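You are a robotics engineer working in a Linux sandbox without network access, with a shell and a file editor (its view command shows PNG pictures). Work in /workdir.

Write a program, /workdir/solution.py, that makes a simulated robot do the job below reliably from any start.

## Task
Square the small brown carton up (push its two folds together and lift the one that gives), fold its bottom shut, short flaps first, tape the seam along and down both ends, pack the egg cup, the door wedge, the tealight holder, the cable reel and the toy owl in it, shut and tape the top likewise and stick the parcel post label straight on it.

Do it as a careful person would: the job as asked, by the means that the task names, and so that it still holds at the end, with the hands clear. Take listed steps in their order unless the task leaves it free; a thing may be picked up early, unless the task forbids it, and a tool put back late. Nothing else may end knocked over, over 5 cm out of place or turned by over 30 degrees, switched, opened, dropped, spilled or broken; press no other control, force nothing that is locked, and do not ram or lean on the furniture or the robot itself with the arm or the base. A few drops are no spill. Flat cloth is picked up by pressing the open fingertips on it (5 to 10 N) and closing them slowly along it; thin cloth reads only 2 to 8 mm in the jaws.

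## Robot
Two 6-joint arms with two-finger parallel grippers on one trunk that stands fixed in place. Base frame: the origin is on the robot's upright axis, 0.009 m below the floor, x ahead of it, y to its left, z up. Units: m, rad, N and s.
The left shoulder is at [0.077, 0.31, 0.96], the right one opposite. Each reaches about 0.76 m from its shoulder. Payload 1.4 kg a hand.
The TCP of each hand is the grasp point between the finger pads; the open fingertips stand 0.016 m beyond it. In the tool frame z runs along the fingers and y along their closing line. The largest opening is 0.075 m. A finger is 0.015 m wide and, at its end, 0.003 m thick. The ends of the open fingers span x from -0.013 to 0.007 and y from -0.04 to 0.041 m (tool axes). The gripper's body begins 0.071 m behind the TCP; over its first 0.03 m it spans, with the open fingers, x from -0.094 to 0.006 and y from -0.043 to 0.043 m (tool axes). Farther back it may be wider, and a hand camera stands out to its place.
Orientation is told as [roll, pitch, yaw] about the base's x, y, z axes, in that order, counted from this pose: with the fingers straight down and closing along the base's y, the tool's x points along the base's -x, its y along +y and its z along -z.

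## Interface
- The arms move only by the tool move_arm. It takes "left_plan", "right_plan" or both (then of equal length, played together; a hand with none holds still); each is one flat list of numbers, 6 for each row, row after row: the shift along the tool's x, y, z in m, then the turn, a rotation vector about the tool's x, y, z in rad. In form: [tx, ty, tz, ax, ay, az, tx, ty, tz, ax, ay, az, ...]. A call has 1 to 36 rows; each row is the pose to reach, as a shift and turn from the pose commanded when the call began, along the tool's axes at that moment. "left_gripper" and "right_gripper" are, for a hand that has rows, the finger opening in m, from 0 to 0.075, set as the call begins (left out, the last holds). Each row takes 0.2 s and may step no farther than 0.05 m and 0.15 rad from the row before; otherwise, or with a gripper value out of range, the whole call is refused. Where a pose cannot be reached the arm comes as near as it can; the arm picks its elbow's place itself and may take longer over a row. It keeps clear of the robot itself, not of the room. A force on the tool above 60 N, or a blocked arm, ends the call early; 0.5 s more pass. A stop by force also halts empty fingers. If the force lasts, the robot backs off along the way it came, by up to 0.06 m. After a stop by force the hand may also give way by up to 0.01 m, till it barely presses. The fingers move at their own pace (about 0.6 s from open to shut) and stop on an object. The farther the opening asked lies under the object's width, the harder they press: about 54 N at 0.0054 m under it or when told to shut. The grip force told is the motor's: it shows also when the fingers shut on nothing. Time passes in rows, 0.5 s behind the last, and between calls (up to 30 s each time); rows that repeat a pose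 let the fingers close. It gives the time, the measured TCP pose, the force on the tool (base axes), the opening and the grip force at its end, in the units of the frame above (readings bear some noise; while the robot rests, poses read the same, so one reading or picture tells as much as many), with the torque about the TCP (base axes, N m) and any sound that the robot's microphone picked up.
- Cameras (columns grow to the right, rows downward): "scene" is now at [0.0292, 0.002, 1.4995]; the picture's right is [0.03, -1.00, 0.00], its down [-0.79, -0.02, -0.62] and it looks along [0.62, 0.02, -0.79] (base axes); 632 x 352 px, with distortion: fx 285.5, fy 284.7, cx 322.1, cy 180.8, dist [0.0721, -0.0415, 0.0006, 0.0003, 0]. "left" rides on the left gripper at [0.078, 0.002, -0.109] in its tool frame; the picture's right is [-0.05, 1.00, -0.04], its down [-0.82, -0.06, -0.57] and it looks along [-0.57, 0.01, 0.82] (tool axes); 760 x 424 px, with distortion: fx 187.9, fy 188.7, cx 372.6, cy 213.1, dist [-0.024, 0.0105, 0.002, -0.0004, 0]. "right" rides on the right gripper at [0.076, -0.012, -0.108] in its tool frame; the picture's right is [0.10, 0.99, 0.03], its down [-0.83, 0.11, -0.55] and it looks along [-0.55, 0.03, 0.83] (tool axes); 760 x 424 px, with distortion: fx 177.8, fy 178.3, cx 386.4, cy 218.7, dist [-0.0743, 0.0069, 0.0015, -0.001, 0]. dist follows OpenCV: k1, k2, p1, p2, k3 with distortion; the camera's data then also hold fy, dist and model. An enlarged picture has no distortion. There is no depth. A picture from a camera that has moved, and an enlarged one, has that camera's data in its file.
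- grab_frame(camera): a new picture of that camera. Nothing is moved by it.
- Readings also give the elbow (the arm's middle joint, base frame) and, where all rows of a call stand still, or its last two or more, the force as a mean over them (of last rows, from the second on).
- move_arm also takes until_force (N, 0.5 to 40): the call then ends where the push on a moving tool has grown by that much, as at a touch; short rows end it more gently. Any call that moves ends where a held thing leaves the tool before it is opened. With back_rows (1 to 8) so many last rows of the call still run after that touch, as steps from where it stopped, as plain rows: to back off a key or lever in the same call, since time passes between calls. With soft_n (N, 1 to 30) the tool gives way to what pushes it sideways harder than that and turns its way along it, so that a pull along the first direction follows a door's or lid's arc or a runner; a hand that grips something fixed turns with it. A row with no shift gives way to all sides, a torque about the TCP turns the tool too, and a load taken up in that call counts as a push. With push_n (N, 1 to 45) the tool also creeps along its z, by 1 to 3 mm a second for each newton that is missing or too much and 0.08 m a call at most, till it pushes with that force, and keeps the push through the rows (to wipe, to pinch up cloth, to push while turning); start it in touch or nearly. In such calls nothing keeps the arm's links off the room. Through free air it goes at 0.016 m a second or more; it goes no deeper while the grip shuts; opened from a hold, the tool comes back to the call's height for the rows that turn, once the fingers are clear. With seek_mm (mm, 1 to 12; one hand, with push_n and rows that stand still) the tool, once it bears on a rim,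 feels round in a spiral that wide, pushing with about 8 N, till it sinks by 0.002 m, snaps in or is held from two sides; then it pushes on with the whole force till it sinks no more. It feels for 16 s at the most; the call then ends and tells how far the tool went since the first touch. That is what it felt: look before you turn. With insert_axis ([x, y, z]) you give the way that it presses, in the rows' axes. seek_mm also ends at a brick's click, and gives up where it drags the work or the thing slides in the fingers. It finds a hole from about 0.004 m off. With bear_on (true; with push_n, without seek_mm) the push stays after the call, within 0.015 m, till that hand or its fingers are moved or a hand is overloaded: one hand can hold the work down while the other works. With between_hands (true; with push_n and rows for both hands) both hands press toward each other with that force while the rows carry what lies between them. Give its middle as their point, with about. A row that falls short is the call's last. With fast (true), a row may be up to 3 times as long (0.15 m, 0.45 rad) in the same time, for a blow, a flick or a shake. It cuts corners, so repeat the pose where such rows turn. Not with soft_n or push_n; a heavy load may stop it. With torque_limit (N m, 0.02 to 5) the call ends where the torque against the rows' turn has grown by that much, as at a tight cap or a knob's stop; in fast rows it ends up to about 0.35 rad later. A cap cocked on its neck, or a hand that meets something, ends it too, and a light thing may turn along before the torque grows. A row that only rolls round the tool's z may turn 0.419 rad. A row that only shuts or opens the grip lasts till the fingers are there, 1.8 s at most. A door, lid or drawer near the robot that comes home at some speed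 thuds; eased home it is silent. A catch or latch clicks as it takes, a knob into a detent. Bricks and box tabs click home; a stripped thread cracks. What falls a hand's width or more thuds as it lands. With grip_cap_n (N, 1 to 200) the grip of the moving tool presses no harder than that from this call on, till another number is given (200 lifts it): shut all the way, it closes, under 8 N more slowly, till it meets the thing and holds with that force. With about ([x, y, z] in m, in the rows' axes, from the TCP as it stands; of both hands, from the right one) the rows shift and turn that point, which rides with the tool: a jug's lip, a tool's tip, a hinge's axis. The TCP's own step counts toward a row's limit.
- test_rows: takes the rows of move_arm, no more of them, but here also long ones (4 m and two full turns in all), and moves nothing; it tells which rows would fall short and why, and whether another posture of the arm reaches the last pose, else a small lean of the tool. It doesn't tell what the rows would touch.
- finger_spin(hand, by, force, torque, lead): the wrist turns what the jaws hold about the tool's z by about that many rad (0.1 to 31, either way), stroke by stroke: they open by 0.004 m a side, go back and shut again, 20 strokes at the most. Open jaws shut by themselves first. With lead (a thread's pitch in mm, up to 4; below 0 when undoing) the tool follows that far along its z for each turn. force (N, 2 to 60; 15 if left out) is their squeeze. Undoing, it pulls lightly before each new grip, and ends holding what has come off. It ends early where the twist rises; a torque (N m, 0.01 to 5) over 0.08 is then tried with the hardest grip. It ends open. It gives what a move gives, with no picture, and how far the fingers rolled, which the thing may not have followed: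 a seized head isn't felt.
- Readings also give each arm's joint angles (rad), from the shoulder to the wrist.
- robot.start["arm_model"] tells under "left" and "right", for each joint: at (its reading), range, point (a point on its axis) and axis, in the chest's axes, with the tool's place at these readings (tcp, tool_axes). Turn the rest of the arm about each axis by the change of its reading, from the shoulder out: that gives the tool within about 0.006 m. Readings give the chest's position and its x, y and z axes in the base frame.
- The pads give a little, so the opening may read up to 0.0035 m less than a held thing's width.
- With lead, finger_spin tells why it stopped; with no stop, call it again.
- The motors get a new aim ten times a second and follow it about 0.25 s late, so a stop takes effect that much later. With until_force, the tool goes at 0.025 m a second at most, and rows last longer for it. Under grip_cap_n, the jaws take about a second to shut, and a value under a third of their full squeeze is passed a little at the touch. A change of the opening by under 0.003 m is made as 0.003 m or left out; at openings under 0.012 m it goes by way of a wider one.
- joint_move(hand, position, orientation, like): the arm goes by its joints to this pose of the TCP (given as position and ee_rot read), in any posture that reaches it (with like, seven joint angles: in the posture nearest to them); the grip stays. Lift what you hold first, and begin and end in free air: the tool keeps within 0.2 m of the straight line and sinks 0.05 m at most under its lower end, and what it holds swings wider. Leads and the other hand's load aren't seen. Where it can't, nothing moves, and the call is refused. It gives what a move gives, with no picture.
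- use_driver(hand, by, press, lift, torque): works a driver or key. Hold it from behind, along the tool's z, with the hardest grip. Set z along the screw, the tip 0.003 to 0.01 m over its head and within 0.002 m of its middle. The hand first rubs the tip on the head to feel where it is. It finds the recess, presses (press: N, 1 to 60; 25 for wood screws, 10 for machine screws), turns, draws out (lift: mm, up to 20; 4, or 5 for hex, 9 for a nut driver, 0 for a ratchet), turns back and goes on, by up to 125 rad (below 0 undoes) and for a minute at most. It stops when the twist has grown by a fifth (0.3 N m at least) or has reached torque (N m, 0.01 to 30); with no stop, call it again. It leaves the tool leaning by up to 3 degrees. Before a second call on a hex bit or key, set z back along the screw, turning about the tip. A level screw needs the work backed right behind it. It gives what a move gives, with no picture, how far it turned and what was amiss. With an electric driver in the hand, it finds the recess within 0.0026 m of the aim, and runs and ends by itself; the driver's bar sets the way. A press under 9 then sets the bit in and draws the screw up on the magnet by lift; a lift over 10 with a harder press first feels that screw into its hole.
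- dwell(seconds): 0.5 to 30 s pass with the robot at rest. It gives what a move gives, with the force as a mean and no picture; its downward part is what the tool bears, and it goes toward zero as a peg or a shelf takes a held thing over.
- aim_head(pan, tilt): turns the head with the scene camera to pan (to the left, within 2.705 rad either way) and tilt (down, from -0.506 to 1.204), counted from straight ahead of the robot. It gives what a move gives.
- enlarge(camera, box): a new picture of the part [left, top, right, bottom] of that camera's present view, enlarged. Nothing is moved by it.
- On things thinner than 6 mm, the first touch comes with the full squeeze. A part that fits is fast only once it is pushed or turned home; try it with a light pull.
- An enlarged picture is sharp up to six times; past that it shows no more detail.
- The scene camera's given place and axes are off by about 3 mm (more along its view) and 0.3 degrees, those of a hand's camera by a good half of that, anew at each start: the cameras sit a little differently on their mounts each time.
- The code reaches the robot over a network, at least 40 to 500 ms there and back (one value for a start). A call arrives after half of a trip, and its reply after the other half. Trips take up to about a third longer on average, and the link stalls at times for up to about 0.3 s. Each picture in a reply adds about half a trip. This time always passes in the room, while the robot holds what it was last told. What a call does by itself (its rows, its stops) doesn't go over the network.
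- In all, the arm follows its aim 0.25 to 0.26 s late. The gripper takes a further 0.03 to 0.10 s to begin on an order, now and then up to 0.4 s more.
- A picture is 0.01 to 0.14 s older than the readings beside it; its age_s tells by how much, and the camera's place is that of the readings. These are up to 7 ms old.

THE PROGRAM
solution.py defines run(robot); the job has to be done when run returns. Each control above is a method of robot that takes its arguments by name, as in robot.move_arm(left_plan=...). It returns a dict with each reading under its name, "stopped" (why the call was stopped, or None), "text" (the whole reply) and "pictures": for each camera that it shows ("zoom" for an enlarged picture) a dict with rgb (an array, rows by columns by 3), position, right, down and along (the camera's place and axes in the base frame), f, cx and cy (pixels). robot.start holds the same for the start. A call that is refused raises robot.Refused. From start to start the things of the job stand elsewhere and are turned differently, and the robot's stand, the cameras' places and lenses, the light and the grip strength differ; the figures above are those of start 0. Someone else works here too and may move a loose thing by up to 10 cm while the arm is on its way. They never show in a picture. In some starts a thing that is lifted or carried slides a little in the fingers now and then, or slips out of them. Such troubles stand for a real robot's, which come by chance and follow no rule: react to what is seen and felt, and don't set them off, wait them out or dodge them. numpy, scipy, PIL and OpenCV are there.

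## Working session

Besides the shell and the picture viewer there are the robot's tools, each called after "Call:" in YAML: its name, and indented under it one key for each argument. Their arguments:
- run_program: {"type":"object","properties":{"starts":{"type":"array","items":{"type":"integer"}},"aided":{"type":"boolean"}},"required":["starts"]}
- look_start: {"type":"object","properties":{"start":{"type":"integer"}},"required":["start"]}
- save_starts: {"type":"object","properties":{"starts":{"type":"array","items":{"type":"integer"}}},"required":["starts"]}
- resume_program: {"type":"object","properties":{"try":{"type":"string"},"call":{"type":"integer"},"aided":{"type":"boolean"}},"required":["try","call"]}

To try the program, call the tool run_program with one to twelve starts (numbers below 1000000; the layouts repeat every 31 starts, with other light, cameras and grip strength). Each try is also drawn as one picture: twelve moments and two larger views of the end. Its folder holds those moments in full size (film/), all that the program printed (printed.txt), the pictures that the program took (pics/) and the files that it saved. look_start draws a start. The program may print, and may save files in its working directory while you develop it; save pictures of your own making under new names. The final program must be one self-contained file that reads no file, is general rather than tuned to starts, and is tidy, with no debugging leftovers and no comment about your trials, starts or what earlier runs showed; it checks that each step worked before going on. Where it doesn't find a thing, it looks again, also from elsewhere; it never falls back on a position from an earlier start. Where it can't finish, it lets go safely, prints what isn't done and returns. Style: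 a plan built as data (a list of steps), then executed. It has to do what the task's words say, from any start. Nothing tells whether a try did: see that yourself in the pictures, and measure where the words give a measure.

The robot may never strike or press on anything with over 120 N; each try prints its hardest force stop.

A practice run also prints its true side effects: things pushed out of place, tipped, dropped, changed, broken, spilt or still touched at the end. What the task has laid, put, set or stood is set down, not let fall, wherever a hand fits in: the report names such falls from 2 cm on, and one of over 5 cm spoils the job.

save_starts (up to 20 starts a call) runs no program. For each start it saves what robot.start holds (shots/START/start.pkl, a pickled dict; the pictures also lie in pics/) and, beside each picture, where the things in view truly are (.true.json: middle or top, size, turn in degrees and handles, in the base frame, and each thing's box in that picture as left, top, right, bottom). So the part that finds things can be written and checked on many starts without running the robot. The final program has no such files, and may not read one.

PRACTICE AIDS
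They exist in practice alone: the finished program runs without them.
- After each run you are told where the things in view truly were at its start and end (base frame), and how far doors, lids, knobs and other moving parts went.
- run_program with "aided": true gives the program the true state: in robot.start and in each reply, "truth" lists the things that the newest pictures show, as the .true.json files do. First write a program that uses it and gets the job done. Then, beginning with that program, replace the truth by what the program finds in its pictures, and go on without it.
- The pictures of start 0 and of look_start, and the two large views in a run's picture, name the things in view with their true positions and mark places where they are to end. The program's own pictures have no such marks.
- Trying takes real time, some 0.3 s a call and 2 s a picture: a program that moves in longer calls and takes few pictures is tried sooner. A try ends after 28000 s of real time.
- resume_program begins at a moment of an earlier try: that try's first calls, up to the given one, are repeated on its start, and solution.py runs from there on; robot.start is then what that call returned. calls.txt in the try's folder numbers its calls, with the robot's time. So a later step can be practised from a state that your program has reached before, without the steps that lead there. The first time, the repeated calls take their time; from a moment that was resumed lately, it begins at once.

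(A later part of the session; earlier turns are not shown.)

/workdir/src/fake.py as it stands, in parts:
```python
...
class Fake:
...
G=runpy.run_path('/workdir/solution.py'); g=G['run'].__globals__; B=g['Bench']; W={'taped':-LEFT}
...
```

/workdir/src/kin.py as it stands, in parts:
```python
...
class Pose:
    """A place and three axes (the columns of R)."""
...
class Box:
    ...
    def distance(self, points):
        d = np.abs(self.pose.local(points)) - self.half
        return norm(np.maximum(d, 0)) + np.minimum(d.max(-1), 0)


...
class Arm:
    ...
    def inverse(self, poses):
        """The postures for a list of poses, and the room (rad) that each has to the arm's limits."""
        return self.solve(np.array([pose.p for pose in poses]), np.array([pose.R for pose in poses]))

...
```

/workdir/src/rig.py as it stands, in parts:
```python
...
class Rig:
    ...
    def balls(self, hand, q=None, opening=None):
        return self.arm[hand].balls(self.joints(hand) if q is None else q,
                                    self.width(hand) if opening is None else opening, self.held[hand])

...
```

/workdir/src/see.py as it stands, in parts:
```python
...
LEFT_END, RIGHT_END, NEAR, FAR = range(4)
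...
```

```bash
cd /workdir && cat src/bench.py; sed -n '320,380p' src/find.py
```

```text
from touch import *  # LOCAL

# ---------------------------------------------------------------- what is known of the table


class Bench:
    """The table and the things on it, as the head's camera places them."""

    def __init__(self, rig):
        self.rig = rig
        self.items, self.load, self.taken = {}, dict.fromkeys(HANDS), {}
        self.wide = self.view = self.level = self.table = self.tray = self.spot = self.packing_spot = self.squaring_place = None
        self.carton = self.shapes = self.gun = self.gun_home = self.gun_rest = self.label = self.label_plan = None
        self.attempt, self.lane, self.alarm = 0, 0.0, Pose(np.zeros(3))

    def view_of(self, point, half):
        """An enlarged picture from the head, this far (rad) to either side of a point."""
        wide = self.wide
        reach = min(half * wide.K[0, 0], wide.w / 2 - 1) * vec(1, wide.h / wide.w)
        middle = np.clip(wide.project(point), reach, vec(wide.w, wide.h) - reach)
        self.view = self.rig.look('scene', [*middle - reach, *middle + reach])
        return self.view

    def overview(self):
        return self.view_of(self.wide.pose.at(0, 0, 1), 0.8)

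    def hand_view(self, hand, points, side=UP, boxes=()):
        rig = self.rig
        rig.travel(hand, rig.arm[hand].forward(viewing_postures(rig, hand, points, side, boxes)[0]))
        return rig.look(hand)

    def seek(self, name, see, place, half, hand=None, middle=lambda thing: thing.pose.p):
        """Looks where a thing should be, then all over the table with the arms aside, then through the free hands.

        A hand that is over it looks first, but the head has the last word on whether it has been moved."""
        found = hand and see(self.rig.look(hand))
        if not found or norm(middle(found) - place) > 0.03:
            found = see(self.view_of(place, half))
        if not found:
            self.rig.park()
            found = see(self.view_of(place, half)) or see(self.overview())
            found = found and (see(self.view_of(middle(found), half)) or found)
        ahead = self.table.at(0.2, 0.65, 0)[0]
        for x, y in (np.clip(place[:2], (0.3, -0.85), (0.65, 0.4)), (ahead, 0.1), (ahead, -0.55)):
            hand = 'left' if y > -0.1 else 'right'
            if not found and self.load[hand] is None:
                found = see(self.hand_view(hand, ring(0.2, self.level) + (x, y, 0)))
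                self.rig.park(hand)
        if not found:
            raise Failed('the %s is not to be seen' % name)
        return found

    def find_table(self):
        """Turns the head till it sees the flat carton, whose size tells the table's height."""
        guess = self.rig.now['chest position'][2] - 0.22
        for pan in (-0.3, 0.1, -0.7):
            self.rig.call('aim_head', pan=pan, tilt=1.0)
            self.wide = self.rig.look('scene')
            view = self.overview()
            carton = search_carton(view, guess, card_votes(view, guess, [], 4), 4, flat_carton(0.5, 0, guess, -90 * DEG), range(-80, 90, 10))
            found = see_level(self.view_of(carton.pose.p, 0.42), carton, guess)
            if found:
                self.level, self.table = found[0], see_table(self.wide, found[0])
                self.rig.obstacles['table'] = [Box(self.table * Pose([0.4, 0.66, -0.3]), (0.41, 0.68, 0.3))]
                self.rig.obstacles['back'] = [Box(self.table * Pose([0.7, 1.0, 0]), (0.21, 0.35, 0.08))]
                return self.expect(found[1])
        raise Failed('the carton is not to be seen')

    def expect(self, carton, *others):
        """The carton should be like this from now on, though it may turn out like one of the others."""
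        self.carton = carton.renamed()
        self.shapes = [self.carton] + [other.renamed() for other in others]
        self.rig.obstacles['carton'] = carton.panels()

    def see_carton(self, view):
        others = [box for name in ('tape gun', 'leaflet', *ITEMS) for box in self.rig.obstacles.get(name, ())]
        edging = Box(self.table * Pose([0, 0.66, -0.015]), (0.006, 0.68, 0.02))
        return see_carton(view, self.level, others + [edging], self.shapes)

    def find_carton(self):
        self.expect(self.seek('carton', self.see_carton, self.carton.pose.p, 0.47))
        compare(self)  # DEV
        return self.carton

    def confirm_carton(self):
        """Makes sure that the carton was not moved while the arms were on their way. They hide much, so the same alarm is not believed twice."""
        seen = self.see_carton(self.view_of(self.carton.pose.p, 0.47))
        if seen and all(max(norm(seen.pose.p - pose.p), 0.1 * seen.pose.angle_to(pose)) > 0.012 + 0.006 * self.attempt
                        for pose in (self.carton.pose, self.alarm)):
            self.alarm = seen.pose
            self.expect(seen)
            raise Failed('the carton has been moved')

    def floor(self, eye, point):
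        """The height that a loose thing stands at there; None off the table, too far off to be told, in the carton or behind something."""
        if self.rig.obstacles['table'][0].distance(point) > 0.04 or norm(point - eye) > 0.65 + eye[2] - self.level:
            return None
        boxes = [Box(box.pose, box.half + 0.005) for name in ('carton', 'tape gun') for box in self.rig.obstacles.get(name, ())]
        if ray_depths(eye, (point - eye)[None], boxes + [self.carton.inside()])[0] < 1:
            return None
        return self.level + 0.004 * (self.tray is None or self.tray.distance(point) < 0.01)

    def find_item(self, name, hand=None):
        place = self.items[name].pose.p if name in self.items else self.table.at(0.2, 1.05, 0)
        item = self.seek(name, lambda view: see_item(view, self.level, name, self.floor, hand and self.items[name]), place, 0.3, hand)
        self.items[name], self.rig.obstacles[name] = item, [item]
        return item

    def find_tray(self, near):
        self.tray = see_tray(self.view_of(near, 0.3), self.level, near)
        self.rig.obstacles['tray'] = [self.tray]

    def find_gun(self, hand=None):
        def see(view):
            return see_gun(view, self.level, *self.rig.obstacles['table'], self.gun, 1 - 0.1 * self.attempt * (view is self.view))

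        def middle(gun):
            return gun.at(0.07, 0, 0) if gun else self.table.at(0.25, 0.3, 0)

        self.gun = self.seek('tape gun', see, middle(self.gun), 0.35, hand, middle)
        self.rig.obstacles['tape gun'] = gun_boxes(self.gun)
        return self.gun

    def see_label(self, view=None):
        return see_label(view or self.view_of(self.label.p, 0.22), self.level, self.level + FEEDER_HEIGHT, AHEAD, self.rig.obstacles['leaflet'])

    def find_label(self):
        place = self.label.p if self.label else self.table.at(0.4, 0.8, FEEDER_HEIGHT)
        self.label = self.seek('label', self.see_label, place, 0.22, None, lambda label: label.p)
        self.rig.obstacles['feeder'] = [Box(self.label * Pose([0.026, 0, -FEEDER_HEIGHT / 2]), (0.06, 0.06, FEEDER_HEIGHT / 2))]
        return self.label

    def hold(self, hand, name, pose):
        """Notes that the hand has gripped a thing in this pose."""
        rig, self.load[hand], self.taken[hand] = self.rig, name, pose
        rig.obstacles.pop(name, None)
        if name in ITEMS:
            item = self.items[name]
            ends = item.pose.at(np.outer((-1, 1), (item.half[0] - item.half[1]) * AHEAD))
            rig.held[hand] = np.c_[pose.local(ends), np.full(2, item.half[1] + 0.003)]
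        else:
            self.gun_home = self.gun_home or self.gun
            rig.held[hand] = np.c_[pose.local(self.gun.at(GUN_BALLS[:, :3])), GUN_BALLS[:, 3]]
            rig.payload[hand] = (GUN_WEIGHT, pose.local(self.gun.at(0.1, 0.01, 0)))

    def let_go(self, hand, pose=None):
        """Notes that the hand's load now stands where the hand has this pose or, with no pose, that it is lost."""
        rig, name = self.rig, self.load[hand]
        self.load[hand], rig.held[hand], rig.payload[hand] = None, None, (0.0, np.zeros(3))
        if pose and name in ITEMS:
            self.items[name] = Box(pose * self.taken[hand].inv() * self.items[name].pose, self.items[name].half)
            rig.obstacles[name] = [self.items[name]]
        elif pose:
            self.gun = pose * self.taken[hand].inv() * self.gun
            rig.obstacles[name] = gun_boxes(self.gun)

    def has_lost(self, hand):
        return self.load[hand] not in (None, 'label') and self.rig.width(hand) < 0.01

    def confirm_load(self, hand):
        require(not self.has_lost(hand), 'the %s has slipped out of the hand' % self.load[hand])

    def free_spot(self, wish, radius, inset, ignore=(), shape=((0, 0, 0),), reserved=()):
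        """The place nearest to this one that leaves so much room round a shape and lies so far from the table's edge."""
        steps = np.arange(-0.25, 0.25, 0.005)
        spots = np.array([(wish[0] + x, wish[1] + y, self.level + 0.012) for x in steps for y in steps])
        room = np.min([box.distance(spots[:, None] + shape).min(1) for name, boxes in dict(self.rig.obstacles, reserved=reserved).items()
                       if name not in ('table', *ignore) for box in boxes], 0)
        lack = np.maximum(radius - room, 0) + np.maximum(inset - self.table.local(spots)[:, 0], 0)
        return spots[(norm(spots[:, :2] - wish[:2]) + 4 * lack).argmin(), :2]


def survey(bench):
    rig = bench.rig
    for hand in HANDS:
        rig.jump(hand, PARK[hand])
    bench.find_table()
    compare(bench, True)  # DEV
    rig.obstacles['leaflet'] = [see_leaflet(bench.wide, bench.level) or Box(bench.table * Pose([0.7, 0.5, 0]), (0.2, 0.3, 0.3))]
    bench.find_gun()
    bench.find_label()
    bench.find_tray(np.mean([bench.find_item(name).pose.p for name in ITEMS], 0))
    bench.spot = bench.free_spot(vec(0.39, -0.19), 0.165, max(0.105, bench.table.local((0.388, -0.22, 0))[0]), ('carton', 'tape gun'))
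    bench.packing_spot = bench.free_spot(vec(0.37, bench.spot[1] - 0.12), 0.15, 0.095, ('carton', 'tape gun'))
    log('table', bench.table, 'spots', bench.spot, bench.packing_spot)  # DEV


def fit_arm(hand, views, carton, level):
    """The joint offsets, shift and camera mount with which all these pictures show the carton where it is."""
    arm, boxes = Arm(hand), carton.panels()

    def model(x):
        arm.shift = x[6:9]
        for view in views:
            view.pose = arm.forward(view.q + x[:6]) * Pose(x[9:12], rotv(x[12:])) * view.mount
            view.arms = arm.balls(view.q + x[:6], view.opening)
        return boxes

    spreads = vec(.008, .01, .012, .04, .025, .04, .012, .008, .01, .002, .002, .002, .003, .003, .003)
    return fit_outline(views, level, model, spreads, (0.2, 0.14, 0.08, 0.05, 0.03, 0.02, 0.015))


def calibrate(bench, hand):
    """Learns where the hand truly is, by looking at the flat carton in postures as unlike as can be."""
    rig, carton = bench.rig, bench.find_carton()
    rim = carton.pose.at([(u, 0, v) for u in np.linspace(-.185, .185, 7) for v in (-.125, .125)] +
                         [(u, 0, v) for u in (-.185, .185) for v in (-.09, -.03, .03, .09)])
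    rig.obstacles['carton'] = [Box(bench.table * Pose([0.4, 0.66, 0]), (0.45, 0.7, 0.08))]
    postures, picked, views = viewing_postures(rig, hand, rim)[:100], [0], []
    while len(picked) < 6:
        picked.append(norm((postures[:, None] - postures[picked]) * [2, 2, 2, 1, 1, .7]).min(1).argmax())
    for q in sorted(postures[picked], key=lambda q: q[5]):
        rig.travel(hand, rig.arm[hand].forward(q))
        rig.wait(0.5)
        views.append(rig.look(hand))
        views[-1].q, views[-1].opening = rig.read_joints(hand), rig.width(hand)
    rig.park(hand)
    bench.expect(carton)
    bench.confirm_carton()
    x, share = fit_arm(hand, views, carton, bench.level)
    log('calib', hand, np.round(x[:6] / DEG, 1), np.round(x[6:12] * 1000, 1), '%.2f' % share)  # DEV
    require(share > 0.6 - 0.04 * bench.attempt, 'the %s hand does not find the carton where the head saw it' % hand)
    rig.offset[hand], rig.arm[hand].shift, rig.lens[hand] = x[:6], x[6:9], Pose(x[9:12], rotv(x[12:]))
    rig.aim[hand] = Aim(rig.pose(hand))
    rig.travel(hand, PARK[hand])
        x = fine if norm(slid(fine).local(AXLE) - slid(x).local(AXLE)) < 0.02 else x
    return slid(x)


# The label's axes: the origin in its middle, x from the end that is pinched to the other and z out of its print.
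LABEL_LENGTH, FEEDER_HEIGHT = 0.114, 0.075
LABEL_HULL = np.vstack([ring(0.006, 0) + corner for corner in Box(Pose(np.zeros(3)), (0.051, 0.032, 0)).corners()[::2]])


def paper(view, level, height, least, most):
    """White patches with their print filled in and thin spurs taken off."""
    mask = bridged(white(view, level), 4 * millimetre(view, level))
    cv2.drawContours(mask, outlines(mask), -1, 1, -1)
    return patches(view, opened(mask, 12 * millimetre(view, level)), height, least, most)


def see_label(view, level, height, ahead, others=()):
    """The label lying level at about this height, with its x more or less this way, and no part of these other things."""
    fits = []
    for patch in paper(view, level, height, 0.005, 0.012):
        if ray_depths(view.pose.p, (patch.pose.p - view.pose.p)[None], others)[0] < 1.1:
            continue

        def pose(x):
            return level_pose(*patch.pose.p + x[:3], bearing(patch.pose.R[:, 0] * np.sign(patch.pose.R[:, 0] @ ahead)) + x[3])

        x, misfit = fit_hulls(view, [patch], lambda x: [pose(x).at(LABEL_HULL)], vec(.02, .02, .002, .3))
        fits.append((misfit, pose(x)))
    misfit, label = min(fits, key=lambda fit: fit[0], default=(1, None))
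    log('label', label, '%.4f' % misfit)  # DEV
    return label if misfit < 0.005 else None


def see_label_shift(view, level, label):
    """How far from this pose a hand's camera sees the label, if it is high enough over it to tell."""
    fits = [fit_hulls(view, [patch], lambda x: [label.moved(x).at(LABEL_HULL)], np.full(3, 0.008))
            for patch in paper(view, level, label.p[2], 0.003, 0.016) if norm(patch.pose.p - label.p) < 0.05]
    shift, misfit = min(fits, key=lambda fit: fit[1], default=(0, 1))
    log('label shift', np.round(label.R.T @ (shift + np.zeros(3)) * 1000), '%.4f' % misfit)  # DEV
    return shift if misfit < 0.0015 and norm(shift) < 0.02 and view.pose.p[2] > label.p[2] + 0.06 else np.zeros(3)


def see_leaflet(view, level):
    """A box round the leaflet on its stand."""
    corners = vec(*[(x, y, z) for x, z in ((0, 0), (0.12, 0.265)) for y in (-0.21, 0.21)])
    for patch in paper(view, level, level, 0.08, 2):
        if patch.pose.p[0] > 0.6:
            def pose(x):
                return level_pose(patch.points[:, 0].min() + x[0], patch.pose.p[1] + x[1], level, x[2])

            x, misfit = fit_hulls(view, [patch], lambda x: [pose(x).at(corners)], vec(.2, .2, .5))
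            log('leaflet', pose(x), '%.4f' % misfit)  # DEV
            if misfit < 0.04:
                return Box(pose(x) * Pose([0.06, 0, 0.133], rot(LEFT, 24 * DEG)), (0.008, 0.215, 0.15))
    return None


def see_tray(view, level, middle):
    """A box round the tray, whose rim is a thin light line."""
    _, saturation, brightness = np.moveaxis(shades(view, level), -1, 0)
    rim = np.minimum(cv2.morphologyEx(brightness, cv2.MORPH_TOPHAT, np.ones((11, 11))), 0.2) * (saturation < 0.15)
```

```bash
cd /workdir && cat src/rig.py; grep -n -A32 "^class Arm" src/kin.py | head -5; grep -n -B2 -A22 "def balls" src/kin.py; grep -n -A6 "HAND_BALLS\|BALLS =" src/kin.py | head -40
```

```text
from kin import *  # LOCAL

# ---------------------------------------------------------------- the robot


class View:
    """A picture with its camera."""

    def __init__(self, d):
        self.rgb = np.ascontiguousarray(d['rgb']).astype(np.uint8)
        u, _, vt = np.linalg.svd(np.column_stack([d['right'], d['down'], d['along']]))
        self.pose = Pose(d['position'], u @ vt)
        self.K = np.array([[d['f'], 0, d['cx'] - 0.5], [0, d.get('fy', d['f']), d['cy'] - 0.5], [0, 0, 1.0]])
        self.dist = np.array(d.get('dist', np.zeros(5)), float)
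        self.h, self.w = self.rgb.shape[:2]

    def project(self, points, pose=None):
        c = (pose or self.pose).local(points)
        z = np.maximum(c[..., 2], 1e-4)
        x, y = c[..., 0] / z, c[..., 1] / z
        k1, k2, p1, p2, k3 = self.dist
        r2 = np.minimum(x * x + y * y, 6.0)
        g = 1 + r2 * (k1 + r2 * (k2 + r2 * k3))
        xd = x * g + 2 * p1 * x * y + p2 * (r2 + 2 * x * x)
        yd = y * g + p1 * (r2 + 2 * y * y) + 2 * p2 * x * y
        return np.stack([self.K[0, 0] * xd + self.K[0, 2], self.K[1, 1] * yd + self.K[1, 2]], -1)

    def shows(self, points, rim=4):
        uv = self.project(points)
        return (self.pose.local(points)[..., 2] > 0.02) & np.all((uv > rim) & (uv < [self.w - rim, self.h - rim]), -1)

    def rays(self, pixels):
        pixels = np.asarray(pixels, float)
        n = cv2.undistortPointsIter(pixels.reshape(-1, 1, 2), self.K, self.dist, None, None,
                                    (cv2.TERM_CRITERIA_COUNT, 30, 0)).reshape(-1, 2)
        return (np.c_[n, np.ones(len(n))] @ self.pose.R.T).reshape(pixels.shape[:-1] + (3,))

    def on_level(self, pixels, z):
        d = self.rays(pixels)
        return self.pose.p + d * ((z - self.pose.p[2]) / d[..., 2])[..., None]


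class Aim(Pose):
    """A pose of the tool, with the force that it is to exert at a point given in its own axes."""

    def __init__(self, pose, force=None, point=None):
        super().__init__(pose.p, pose.R)
        self.force = np.array(getattr(pose, 'force', (0, 0, 0)) if force is None else force, float)
        self.point = np.array(getattr(pose, 'point', (0, 0, 0.013)) if point is None else point, float)

    def toward(self, other, share):
        return Aim(super().toward(other, share), self.force + share * (other.force - self.force), other.point)


PARK = {'left': Pose([0.10, 0.52, 1.0], from_rpy([0, 0, 1.3])), 'right': Pose([0.10, -0.52, 1.0], from_rpy([0, 0, -1.3]))}


class Rig:
    """The robot's controls, in true poses of the base frame."""

    def __init__(self, robot):
        self.robot = robot
        self.now = robot.start
        self.arm = {h: Arm(h) for h in HANDS}
        self.offset = {h: np.zeros(6) for h in HANDS}
        self.lens = {h: Pose(np.zeros(3)) for h in HANDS}
        self.payload = {h: (0.0, np.zeros(3)) for h in HANDS}
        self.held = {h: None for h in HANDS}
        self.berth, self.whim, self.random = 0.025, 0.0, np.random.default_rng(0)
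        self.obstacles = {'stand': [Box(Pose([0.045, 0, 0.6]), (0.122, 0.45, 0.295)),
                                    Box(Pose([-0.04, 0, 1.2]), (0.05, 0.05, 0.4))]}
        self.sent = {h: self.reading(h) for h in HANDS}
        self.aim = {h: Aim(self.pose(h)) for h in HANDS}
        self.camera = {h: View(self.now['pictures'][h]) for h in HANDS}
        for hand, view in self.camera.items():
            view.mount = self.reading(hand).inv() * view.pose

    def reading(self, hand):
        return Pose(self.now[hand + '_position'], from_rpy(self.now[hand + '_ee_rot']))

    def read_joints(self, hand):
        return self.arm[hand].joints(self.now[hand + '_joint angles'])

    def joints(self, hand):
        return self.read_joints(hand) + self.offset[hand]

    def pose(self, hand):
        return self.arm[hand].forward(self.joints(hand))

    def width(self, hand):
        return self.now[hand + '_gripper_width']

    def force(self, hand):
        """What the tool exerts at its aim's point, reckoned from how far the soft joints have given way."""
        arm, q, (weight, middle) = self.arm[hand], self.joints(hand), self.payload[hand]
        sent = arm.inverse([self.sent[hand].moved(arm.shift)])[0][0] + self.offset[hand]
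        torques = (sent - q) * arm.STIFFNESS - arm.torques(q, weight * UP, middle)
        levers = np.column_stack([arm.torques(q, way, self.aim[hand].point) for way in np.eye(3)])
        return np.linalg.lstsq(levers / arm.FRICTION[:, None], torques / arm.FRICTION, rcond=None)[0]

    def call(self, name, **arguments):
        try:
            reply = getattr(self.robot, name)(**arguments)
        except self.robot.Refused as refusal:
            raise Failed('%s was refused: %s' % (name, refusal)) from None
        if 'left_position' in reply:
            self.now = reply
        return reply

    def look(self, camera, box=None):
        """A new picture, or an enlarged part of it."""
        if box is None:
            view = View(self.call('grab_frame', camera=camera)['pictures'][camera])
        else:
            view = View(self.call('enlarge', camera=camera, box=[int(round(b)) for b in box])['pictures']['zoom'])
        if camera in HANDS:
            view.mount = self.reading(camera).inv() * view.pose
            view.pose = self.pose(camera) * self.lens[camera] * view.mount
        view.arms = tuple(np.concatenate(part) for part in zip(*(self.balls(h) for h in HANDS)))
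        return view

    def balls(self, hand, q=None, opening=None):
        return self.arm[hand].balls(self.joints(hand) if q is None else q,
                                    self.width(hand) if opening is None else opening, self.held[hand])

    def room(self, hand, q, opening=None, ignore=()):
        """For each of these postures, how far the arm stays from the obstacles, the other arm and itself."""
        middles, radii = self.balls(hand, q, opening)
        boxes = [box for name, boxes in self.obstacles.items() if name not in ignore for box in boxes]
        things = np.delete(np.min([box.distance(middles) for box in boxes], 0) - radii, Arm.SHOULDER, 1)
        own = norm(middles[:, Arm.OUTRIGGERS, None] - middles[:, None, Arm.UPPER]) - radii[Arm.OUTRIGGERS, None] - radii[Arm.UPPER]
        room = np.minimum(things.min(1), own.min((1, 2)) + 0.02)
        return room if 'arm' in ignore else np.minimum(room, self.apart((middles, radii), self.balls(OTHER[hand])))

    def apart(self, mine, theirs):
        """The gap between the arms' balls, less the berth that the robot insists on round its links."""
        a, b = (np.r_[radii[:18] - 0.01, radii[18:-9], radii[-9:] + self.berth] for _, radii in (mine, theirs))
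        return ((norm(mine[0][:, :, None] - theirs[0]) - b).min(-1) - a).min(-1)

    def route(self, hand, start, goal, opening, leeway=0.0):
        """Postures that lead from start to goal clear of everything: two random trees, then short cuts.

        The leeway lets it pass closer to the robot's own parts, which the robot guards anyway."""
        def room(q):
            gap = self.room(hand, q, opening)
            return np.minimum(gap + leeway, self.room(hand, q, opening, ('stand', 'arm'))) if leeway else gap

        ends, margin, weights = np.array([start, goal]), 0.02, vec(1, 1, 1, 0.6, 0.6, 0.4)
        at_ends = np.minimum(self.room(hand, ends, opening) - 0.002, margin)

        def line(a, b):
            return np.linspace(a, b, 2 + int(np.abs((b - a) * weights).sum() / 0.06))

        def clear(a, b):
            q = line(a, b)
            need = (at_ends + 0.04 * norm((q[:, None] - ends) * weights)).min(1)
            return np.all(room(q) >= np.minimum(need, margin))

        def rising(end):
            """The first branches lead straight up from an end, as far as there is room."""
            arm = self.arm[hand]
            q, slack = arm.inverse([arm.forward(ends[end]).moved(z * UP) for z in np.linspace(0.015, 0.12, 8)])
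            free = np.cumprod((slack > 0.05) & (room(q) > min(at_ends[end], 0.008))).sum()
            return [[ends[end], *q[:count]] for count in range(free + 1)]

        random = self.random
        low, high = np.maximum(Arm.LOW + [0, .3, .5, .1, .1, .1], ends.min(0) - 0.9), np.minimum(Arm.HIGH - .1, ends.max(0) + 0.9)
        trees, way = (rising(0), rising(1)), [start, goal] if clear(start, goal) else None
        for attempt in range(0 if way else 1600):
            mine, theirs = trees if attempt % 2 else trees[::-1]
            target = low + (high - low) * random.random(6)
            branch = min(mine, key=lambda b: norm((b[-1] - target) * weights))
            new = branch[-1] + (target - branch[-1]) * min(1, random.uniform(0.1, 0.6) / norm((target - branch[-1]) * weights))
            if clear(branch[-1], new):
                mine.append(branch + [new])
                facing = min(theirs, key=lambda b: norm((b[-1] - new) * weights))
                if clear(new, facing[-1]):
                    way = (mine[-1] + facing[::-1])[::1 if attempt % 2 else -1]
                    break
        if way is None and not leeway:
            return self.route(hand, start, goal, opening, 0.018)
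        if way is None:
            raise NoWay('the %s arm finds no free way' % hand)
        for _ in range(40 if len(way) > 2 else 0):
            i, j = sorted(random.choice(len(way) - 1, 2, replace=False))
            a, b = (way[k] + random.random() * (way[k + 1] - way[k]) for k in (i, j))
            if clear(a, b):
                way[i + 1:j + 1] = [a, b]
        return np.vstack([np.linspace(a, b, 2 + int(np.abs(b - a).max() / 0.1))[1:] for a, b in zip(way, way[1:])])

    def travel(self, hand, goal, opening=None):
        """Goes through free air to a pose, and sets the fingers on the way."""
        arm = self.arm[hand]
        goal = arm.reachable(goal)
        q = arm.inverse([self.aim[hand], goal])[0]
        way = self.route(hand, q[0], q[1], max(self.width(hand), opening or 0))
        path = [arm.forward(posture) for posture in way[:-1]] + [goal]
        self.move({hand: path}, None if opening is None else {hand: opening}, step=0.048, turn=0.14, rest=1)

    def commands(self, hand, aims):
        """The poses to send so that the soft joints come to rest at these aims."""
        arm = self.arm[hand]
        q = arm.inverse(aims)[0]
        weight, middle = self.payload[hand]
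        torques = arm.torques(q, np.array([a.force for a in aims]), np.array([a.point for a in aims]))
        torques += arm.torques(q, weight * UP, middle)
        q = q - self.offset[hand] + torques / arm.STIFFNESS
        q = np.clip(q, arm.LOW + [.01, .01, .42, .01, .01, .01], arm.HIGH - 0.01)
        return [Pose(p - arm.shift, R) for p, R in zip(*arm.chain(q)[:2])]

    def jump(self, hand, pose):
        """Goes to a pose by the joints; this also tells exactly what the arm was last sent."""
        sent = self.commands(hand, [Aim(pose)])[0]
        self.call('joint_move', hand=hand, position=sent.p.tolist(), orientation=to_rpy(sent.R).tolist(), like=self.now[hand + '_joint angles'])
        self.sent[hand], self.aim[hand] = sent, Aim(pose)

    def move(self, paths, grips=None, step=0.03, turn=0.12, rest=0, **options):
        """Plays the hands' lists of aims together."""
        paths = {h: [Aim(a) for a in (p if isinstance(p, list) else [p])] for h, p in paths.items()}
        rows = {h: [] for h in paths}
        last = {h: self.aim[h] for h in paths}
        for i in range(max(len(p) for p in paths.values())):
            goal = {h: p[min(i, len(p) - 1)] for h, p in paths.items()}
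            for h, part in self.divide(last, goal, step, turn).items():
                rows[h] += part
            last = goal
        for h, aims in rows.items():
            for i in np.flatnonzero(self.arm[h].inverse(aims)[1] < 0):
                aims[i] = Aim(self.arm[h].reachable(aims[i]), aims[i].force, aims[i].point)
            last[h], rows[h] = aims[-1], self.commands(h, aims)
        sends = {h: [self.sent[h]] for h in paths}
        for goal in zip(*rows.values()):
            for h, part in self.divide({h: sends[h][-1] for h in paths}, dict(zip(rows, goal)), 0.048, 0.14).items():
                sends[h] += part
        sends = {h: s[1:] + s[-1:] * rest for h, s in sends.items()}
        for first in range(0, len(sends[h]), 36):
            arguments = dict(options)
            for h in paths:
                steps = [self.sent[h].inv() * s for s in sends[h][first:first + 36]]
                arguments[h + '_plan'] = [float(v) for s in steps for v in (*s.p, *rlog(s.R))]
                if grips and h in grips and first == 0:
                    arguments[h + '_gripper'] = float(grips[h])
            reply = self.call('move_arm', **arguments)
            stopped = reply['stopped'] or ('out of reach' if 'out of reach' in reply['text'] else None)
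            self.berth += 0.01 * ('would meet' in reply['text'] and 'body' not in reply['text'])
            for h in paths:
                self.sent[h] = self.reading(h) if stopped else sends[h][first:first + 36][-1]
                self.aim[h] = Aim(self.pose(h)) if stopped else last[h]
            if stopped:
                raise Failed('the move was stopped: %s' % stopped)

    @staticmethod
    def divide(starts, goals, step, turn):
        """Equally many rows for each hand, none longer than this step and turn."""
        n = max(max(norm(goals[h].p - starts[h].p) / step, starts[h].angle_to(goals[h]) / turn,
                    norm(Aim(goals[h]).force - Aim(starts[h]).force) / 2.5) for h in goals)
        n = max(1, math.ceil(n - 1e-6))
        return {h: [starts[h].toward(goals[h], (k + 1) / n) for k in range(n)] for h in goals}

    def lag(self, hand):
        """What the joints' friction has left the tool short of its aim."""
        return np.clip(self.aim[hand].p - self.pose(hand).p, -0.012, 0.012)

    def true_up(self, *hands):
        aims = {hand: self.aim[hand] for hand in hands}
        self.move({hand: Aim(aim.moved(self.lag(hand)), aim.force, aim.point) for hand, aim in aims.items()}, rest=1)
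        self.aim.update(aims)

    def grip(self, hand, width, rows=4, **options):
        self.move({hand: [self.aim[hand]] * rows}, {hand: width}, **options)

    def wait(self, seconds):
        calls = math.ceil(seconds / 30)
        for _ in range(calls):
            self.call('dwell', seconds=max(0.5, seconds / calls))

    def park(self, *hands):
        """Parks these hands, or else the empty ones; if the first finds no way, the second goes before it."""
        hands = hands or [hand for hand in HANDS if self.held[hand] is None]
        away = [hand for hand in hands if norm(self.aim[hand].p - PARK[hand].p) > 0.02]
        for hand in away:
            try:
                self.travel(hand, PARK[hand])
            except NoWay:
                if hand == away[-1]:
                    raise
                self.park(away[-1])
                return self.park(hand)
154:class Arm:
155-    """An arm's kinematics. Its joints: swivel, shoulder, elbow, wrist pitch, wrist yaw and roll."""
156-    LINKS = np.array([[0.02, 0, 0], [0, 0, 0.264], [0.245, 0, 0.06], [0, 0, -0.074], [0, 0, 0], [-0.044, 0, -0.1663]])
157-    SHAFTS = (2, 1, 1, 1, 0, 2)
158-    ZERO = vec(0, 0, 1, 1, 0, 0) * math.pi / 2
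237-        return np.einsum('...ji,...i->...j', np.cross(shafts, at[..., None, :] - points), force)
238-
239:    def balls(self, q, opening, held=None):
240-        """Middles and radii of balls that cover the fingers (first), the hand, what it holds, the wrist's motor and the links."""
241-        p, R, points, shafts = self.chain(q)
242-        finger = self.FINGER + [0, opening / 2, 0, 0]
243-        local = np.vstack([finger, finger * [1, -1, 1, 1], self.HAND] + ([] if held is None else [held]))
244-        middles = [p[..., None, :] + np.einsum('...ij,kj->...ki', R, local[:, :3]), (points + 0.066 * shafts)[..., 4, None, :]]
245-        for joint, shares in ((1, (0.0, 0.25, 0.5, 0.75, 1.0)), (2, (0.25, 0.5, 0.75, 1.0))):
246-            a, b = points[..., joint, None, :], points[..., joint + 1, None, :]
247-            middles.append(a + vec(*shares)[:, None] * (b - a))
248-        return np.concatenate(middles, -2), np.r_[local[:, 3], .042, .055, .05, .045, .045, .06, .065, .05, .04, .045]
```

```bash
cd /workdir && cat dry mk; cat src/fake.py; cat src/main.py; sed -n 158,175p src/kin.py; sed -n 36,56p src/square.py
```

```text
#!/bin/bash
# [LIM=steer limit CL=choice limit] dry [starts]: kinematic dry runs of solution.py; lists costly choices and failures
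export OMP_NUM_THREADS=1 OPENBLAS_NUM_THREADS=1
S=${@:-$(seq 0 30)}
echo $S | tr ' ' '\n' | xargs -P2 -I{} sh -c 'rm -f /workdir/tmp/fake{}/log.txt; python3 /workdir/src/fake.py {} 2>&1 | tail -4 | cut -c1-150 > /workdir/tmp/dry{}.txt'
python3 - $S <<'P'
import sys,re,os
for s in sys.argv[1:]:
    last=open(f'tmp/dry{s}.txt').read().strip().split('\n')[-1]; out=[]; step=''
    if 'no data' in last: continue
    for l in open(f'tmp/fake{s}/log.txt'):
        l=re.sub(r'np.float64|\| -?180.0 -?0.0','',l.strip()); l=re.sub(r'(\.\d\d)\d+',r'\1',l); l=re.sub(r' +',' ',l)
        m=re.match(r'choose (?!grip_for).*?\] ([\d.]+)|squaring.* ([\d.]+)$|label plan \(+([\d.]+)',l)
        if l.startswith('====='): step=' '.join(l.split()[1:5])
        elif m and float(m.group(m.lastindex))>float(os.environ.get('CL',1.5)): out.append(l.replace('choose ',''))
        elif l.startswith('steer') and float(l.split()[1])>float(os.environ.get('LIM',20)) or re.search('^XXXXX|Error|^SOFT',l): out.append(step+': '+l)
    print(last.split(' sim')[0] if not out and ' sim' in last else last,*[chr(10)+'  '+o[:150] for o in list(dict.fromkeys(out))[:6]])
P
#!/usr/bin/env python3
"""mk [final] [STOP=n] [FAILS=n] [SOFT=a,b] [RESUME=run:call] [EXTRA=exp/x.py] -> solution.py"""
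import sys,re
o=dict(a.split('=',1) for a in sys.argv[1:] if '=' in a); final='final' in sys.argv
parts=['head','kin','rig','see','find','touch','bench']+([] if final else ['dev'])+['handle','square','fold','carry','tape','pack','label','main']
out=[]
for n in parts:
    out.append(''.join(l for l in open(f'/workdir/src/{n}.py') if '# LOCAL' not in l and not(final and '# DEV' in l)).strip('\n')+'\n')
s=out[0]+'\n\n'.join(out[1:])
if not final:
    r=o.get('RESUME'); r=r and (r.split(':')[0],int(r.split(':')[1]))
    if r: s=s.replace('Bench(Rig(robot))','Bench(type("R",(),dict(robot=robot)))')
    s+='\nSTOP,FAILS,SOFT,RESUME=%s,%s,%r,%r\n'%(o.get('STOP',99),o.get('FAILS',99),[x for x in o.get('SOFT','').split(',') if x],r)
    s+='_run=run\ndef run(robot):\n    try: _run(robot)\n    except SystemExit: pass\n    except Exception:\n        import traceback; log(traceback.format_exc()); print("CRASH")\n    robot.aim_head(pan=2.6,tilt=-.5)\n'
    if 'EXTRA' in o: s+=open(o['EXTRA']).read()
open('/workdir/solution.py','w').write(s); compile(s,'solution.py','exec')
"""dry run of solution.py (dev build) with a kinematic stand-in: python3 src/fake.py START  (survey pictures of run 053, or checkpoint of RESUME)"""
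import sys,os,runpy,pickle,glob,time,copy
sys.path.insert(0,'/workdir/src')
from tools import *
S=sys.argv[1]
class Fake:
    class Refused(Exception): pass
    def __init__(s):
        s.start=start(int(S)%31); s.now=dict(s.start,truth=[],text='clock',stopped=None,pictures={})
    def put(s,h,p):
        q=ARM[h].inverse([p])[0][0]; d=ARM[h].side
        s.now[h+'_position']=list(p.p); s.now[h+'_ee_rot']=list(to_rpy(p.R)); s.now[h+'_joint angles']=[d*q[0],q[1],0,q[2],q[3],math.pi/2-d*q[4],-d*q[5]]
    def __getattr__(s,name):
        def f(**k):
            if name in('grab_frame','enlarge'): return dict(text='',pictures={'zoom' if name=='enlarge' else k['camera']:s.start['pictures'][k['camera']]})
            if name=='aim_head' and k['pan']>2: return
            rig=sys._getframe(1).f_locals['self']; s.now=dict(rig.now,truth=[],text='clock',stopped=None,pictures={})
            if name=='joint_move': s.put(k['hand'],Pose(k['position'],from_rpy(k['orientation'])))
            if name=='dwell': s.now['clock']+=k['seconds']
            if name=='move_arm':
                fr=sys._getframe(1); st={}
                while fr: st[fr.f_code.co_name]=fr; fr=fr.f_back
                for h in HANDS:
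                    if h+'_plan' in k:
                        a=rig.arm[h]; s.put(h,ARM[h].forward(a.inverse([st['move'].f_locals['last'][h]])[0][0]-rig.offset[h])); n=len(k[h+'_plan'])/30
                        if h+'_gripper' in k: s.now[h+'_gripper_width']=k[h+'_gripper'] or (st['take_up'].f_locals['width'] if 'take_up' in st else 0)
                s.now['clock']=round(s.now['clock']+n+.7,1)
            return s.now
        return f
os.makedirs('/workdir/tmp/fake'+S,exist_ok=True); os.chdir('/workdir/tmp/fake'+S)
G=runpy.run_path('/workdir/solution.py'); g=G['run'].__globals__; B=g['Bench']; W={'taped':-LEFT}
cks=sorted(f for f in glob.glob('/workdir/runs/*/ck_1?.pkl') if int(f.split('/')[3][:3])>=54 and int(f.split('start')[1].split('/')[0])%31==int(S)%31)
if cks and not g['RESUME']: g['RESUME']=(cks[-1].split('/')[3],int(cks[-1].split('ck_')[1][:-4]))
vs=None if g['RESUME'] or not os.path.exists('/workdir/runs/053_start'+S) or S=='23' else views('053_start'+S)
_look=g['Rig'].look
g['Rig'].look=lambda r,c,box=None: vs[0] if c=='scene' and vs else _look(r,c)
def view_of(b,p,half): W['b']=b; b.view=vs[{.8:5,.42:1,.3:2,.22:3,.35:4}.get(half,1)] if vs else 1; return b.view
B.view_of=view_of
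if not vs and not g['RESUME']: print(S,'no data'); sys.exit()
def stub(name,f):
    real=g[name]; g[name]=lambda *a,**k: real(*a,**k) if W['b'].index==0 else f(W['b'],*a,**k)
stub('see_carton',lambda b,*a: b.shapes[0]); stub('see_gun',lambda b,*a: b.gun); stub('see_item',lambda b,v,l,n,*f: b.items[n])
stub('see_label',lambda b,v,l,h,*a: b.carton.lid() if len(a)<2 else None if 'label' in b.load.values() else b.label)
g['see_grasp']=lambda *a:a[-1]; g['fit_arm']=lambda *a:(np.zeros(15),1); g['compare']=lambda *a:0; g['true_item']=lambda *a:0
g['taped']=lambda v,l,lid,p: np.full(len(p),(lid.at(p).mean(0)-W['b'].carton.pose.p)@W['taped']>0)
g['see_quarter_turns']=lambda v,l,c: 1 if abs(c.pose.R[2,2])<.9 else 0 if c.flaps[1,3]>.8 else 2; g['see_ribbon']=lambda *a:0; stub('fit_carton',lambda b,v,l,c,*a,**k:(c,1))
def wrapf(name,f):
    real=g[name]
    def w(*a,**k): r=real(*a,**k); x=f(*a,**k); return r if x is None else x
    g[name]=w
wrapf('shove',lambda b,s,t,*r,**k: W.update(taped=rot(UP,t)@W['taped'])); wrapf('lay_strip',lambda b: W.update(taped=b.carton.pose.R[:,0])); wrapf('is_packed',lambda *a: True)
if os.environ.get('DROP'):
    def drop(b,*a):
        if not W.get('dropped'):
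            x,y,yaw,f=map(float,os.environ['DROP'].split(',')); W['dropped']=1; b.gun=g['level_pose'](x,y,b.level,yaw*DEG)*g['GUN_SIDES'][int(f)]
    wrapf('lay_gun_ready',lambda b:None); _l=g['lay_gun_ready']; g['lay_gun_ready']=lambda b:(drop(b) if b.index>9 else 0,_l(b))
    wrapf('half_turn',drop); g['PLAN'][:]=[(s[0],g['half_turn']) if s[1].__name__=='half_turn' else s for s in g['PLAN']]
r=Fake(); t=time.time(); G['run'](r); print(S,'sim %.0f s, cpu %.0f s'%(r.now['clock'],time.time()-t))
from label import *  # LOCAL

# ---------------------------------------------------------------- the plan

ATTEMPTS = 10


def shutting(end, peak, seconds):
    return [('fold the short %s flaps' % end, fold_short_flaps, peak, seconds),
            ('fold the long %s flaps' % end, fold_long_flaps, peak, seconds),
            ('tape the %s seam from one end' % end, tape_end),
            ('turn the carton end for end', half_turn),
            ('tape the %s seam from the other end' % end, tape_end)]


PLAN = [('find the things', survey),
        ('calibrate the left hand', calibrate, 'left'),
        ('calibrate the right hand', calibrate, 'right'),
        ('lay the tape gun aside', lay_gun_aside),
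        ('square the carton up', square_up),
        ('stand the carton bottom up', stand_bottom_up),
        ('lay the tape gun ready', lay_gun_ready),
        *shutting('bottom', 150, 30),
        ('turn the carton over', turn_over),
        *[('pack the ' + name, pack, name) for name in ITEMS],
        *shutting('top', 142, 120),
        ('stick the label on', stick_label),
        ('put the tape gun back', put_gun_back)]


def get_clear(bench):
    """Takes the hands off what they touch, lays what they hold back where it was and parks them."""
    rig = bench.rig

    def lift(hand):
        if bench.has_lost(hand):
            bench.let_go(hand)
        if rig.room(hand, rig.joints(hand)[None], None, ('arm', 'stand'))[0] < 0.02:
            pose = rig.pose(hand).moved(-0.015 * unit(rig.aim[hand].force))
            ends = [pose.back(0.02).moved(0.07 * UP + shift) for shift in rig.random.normal(0, rig.whim / 30, (12, 3))]
            freest = rig.room(hand, rig.arm[hand].inverse(ends)[0]).argmax()
            rig.move({hand: [rig.pose(hand), pose, ends[freest]]}, step=0.012)

    try:
        rig.move({hand: rig.pose(hand) for hand in HANDS})
        lift('right')
    finally:
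        lift('left')
    for hand in HANDS:
        with contextlib.suppress(Failed):
            rig.jump(hand, rig.pose(hand))
        if bench.load[hand] not in (None, 'label'):
            lay_down(bench, hand, bench.taken[hand])
    rig.park()


def carry_out(bench, name, step, *arguments):
    """Tries a step till its own checks pass; the first few repeats each go about it more firmly and more freely."""
    for count in range(ATTEMPTS):
        bench.attempt = min(count, 3)
        bench.rig.whim = 0.15 * bench.attempt
        try:
            if bench.attempt:
                get_clear(bench)
                if bench.carton:
                    bench.find_carton()
            begin_step(bench, name)  # DEV
            step(bench, *arguments)
            return True
        except (Failed, ValueError, LookupError, ArithmeticError, cv2.error) as trouble:
            print('%s: %s' % (name, trouble))
            failed_step(bench, trouble)  # DEV
    return False


def run(robot):
    bench = Bench(Rig(robot))
    bench = dev_begin(bench, PLAN)  # DEV
    for k, step in enumerate(PLAN):
        if not carry_out(bench, *step):
            carry_out(bench, 'let go', get_clear)
            print('Not done: %s.' % '; '.join(name for name, *_ in PLAN[k:]))
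            return
    print('The parcel is packed, taped and labelled.')
    ZERO = vec(0, 0, 1, 1, 0, 0) * math.pi / 2
    LOW = vec(-2.5, -1.536, 0.035, -1.536, -1.536, -2.059)
    HIGH = vec(2.5, 2.059, 3.054, 1.536, 1.536, 2.059)
    STIFFNESS = vec(80, 80, 80, 10, 10, 10)
    FRICTION = vec(0.3, 1.2, 0.8, 0.05, 0.07, 0.04)
    WAYS = unit([way for way in itertools.product((-1, 0, 1), repeat=3) if any(way)])
    # balls (x, y, z, radius) that cover a finger and the rest of the hand, in the tool's axes
    FINGER = np.array([[0, .002, .011, .006], [-.004, .003, -.001, .009], [-.001, .006, -.018, .010],
                       [-.018, .005, -.014, .010], [-.005, .009, -.036, .013], [-.033, .008, -.03, .012],
                       [-.008, .014, -.058, .016], [-.048, .012, -.048, .014], [-.072, .014, -.066, .016]])
    HAND = np.array([[x, y, -.088, .02] for x in (-.008, -.043, -.078) for y in (-.027, 0, .027)] +
                    [[-.044, 0, -.12, .032], [-.044, 0, -.166, .045], [.015, 0, -.125, .012],
                     [.045, 0, -.125, .012], [.085, 0, -.122, .028]])
    # among all the balls: those that ride with the tool, the camera and what is held, the shoulder, and from there to past the elbow
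    TOOL, OUTRIGGERS, SHOULDER, UPPER = slice(-10), slice(31, -10), slice(-9, -7), slice(-9, -2)

    def __init__(self, hand):
        self.side = 1 if hand == 'right' else -1
    inward, half = leaning(-AHEAD, (90 - angle / 2) * DEG), angle / 2 * DEG
    point = right_fold(angle) + Carton.BOARD * UP + (FORK / 2 * math.cos(half) - Carton.BOARD) / math.sin(half) * inward
    return fingertips(point, inward + math.tan(slant * DEG) * LEFT, -LEFT)


def squaring_place(bench):
    """Where the left fold should lie for both hands to have room and the carton to be stood up afterwards."""
    now, boxes = left_fold(bench), [box for name in ('feeder', 'tray', 'leaflet') for box in bench.rig.obstacles[name]]
    sheet = [(u, v, 0.01) for u in np.linspace(0, 0.37, 9) for v in np.linspace(-0.127, 0.127, 6)]
    folds = [now] + [level_pose(x, y, bench.level, yaw * DEG) for x in np.arange(0.35, 0.55, 0.015)
                     for y in np.arange(-0.26, 0.07, 0.015) for yaw in (-104, -97, -90, -83, -76)]

    def unfit(fold):
        inset = bench.table.local(fold.at([(0, 0, 0), right_fold(0)]))
        room = min(box.distance(fold.at(sheet)).min() for box in boxes)
        return (8 * shortfall(room, 0.02) + 3 * shortfall(inset[:, 0].min(), 0.1) + 4 * shortfall(inset[1, 1] - 0.25, 0.17)
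                + 3 * shortfall(fold.at(0.11, 0, 0)[0] - 0.36, 0.08) + abs(bearing(fold.R[:, 0]) - ACROSS)
                + norm(fold.p - now.p) + 0.25 * (fold is not now))

    costs = vec(*map(unfit, folds))
    for hand, pose, slants in zip(HANDS, (anvil, lifter), ((0, 18), (10, 35))):
```

```bash
cd /workdir && cp src/fake.py old/fake_076.py && cp -r src old/src_076 && python3 - <<'E'
s=open('src/fake.py').read()
s=s.replace("r=Fake(); t=time.time(); G['run'](r); print(S,'sim","""NEAR={}
_cmd=g['Rig'].commands
def commands(rig,hand,aims):
    b=W.get('b')
    if b is not None and b.label is not None and b.index<len(g['PLAN'])-2:
        m,rad=rig.balls(hand,rig.arm[hand].inverse(aims)[0])
        d=(g['Box'](b.label*Pose([-.04,0,0]),(.017,.038,.0005)).distance(m)-rad).min()
        NEAR[b.index]=min(NEAR.get(b.index,1),d)
    return _cmd(rig,hand,aims)
g['Rig'].commands=commands
import atexit
atexit.register(lambda: open('/workdir/tmp/near%s.txt'%S,'w').write('%s label %s spot %s near %s\\n'%(S,np.round(W['b'].label.p[:2],3),np.round(W['b'].spot,3),{k:round(v*1000) for k,v in NEAR.items() if v<.035})))
r=Fake(); t=time.time(); G['run'](r); print(S,'sim""")
open('src/fake.py','w').write(s)
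E
./mk FAILS=18 && rm -f tmp/near*.txt && time CL=3 LIM=20 timeout 570 ./dry 13 0 1 2 3 4 5 6 7 8 9 10; cat tmp/near*.txt
```

```text
13
0 sim 2283 s, cpu 52 s 
  gun_place r [0.48, -0.58, -98.0] 6.55 [0.9 0.9 0.3 1.1] 
  gun_place r [0.5, -0.54, -98.0] 3.39 [0.4 0.4 0.2 0.8]
1
2
3
4
5
6
7
8
9
10
0 label [ 0.752 -0.109] spot [ 0.475 -0.19 ] near {}
1 label [ 0.765 -0.166] spot [ 0.44  -0.215] near {}
10 label [ 0.67  -0.183] spot [ 0.39 -0.19] near {}
13 label [ 0.612 -0.   ] spot [ 0.37 -0.19] near {12: 21, 13: 27, 17: 20, 18: 14, 21: 11}
2 label [0.657 0.002] spot [ 0.39 -0.19] near {18: 29, 21: 10}
3 label [0.615 0.112] spot [ 0.39 -0.19] near {4: 15, 10: 27, 12: 12, 18: 20, 21: 13}
4 label [ 0.7   -0.037] spot [ 0.39 -0.19] near {}
5 label [0.74  0.019] spot [ 0.46 -0.19] near {}
6 label [ 0.658 -0.079] spot [ 0.39 -0.19] near {21: 27}
7 label [ 0.628 -0.153] spot [ 0.39 -0.19] near {}
8 label [ 0.665 -0.143] spot [ 0.37 -0.19] near {16: 27}
9 label [ 0.626 -0.234] spot [ 0.39 -0.27] near {14: 11}
real	5m33.089s
user	10m14.660s
sys	0m32.203s
```

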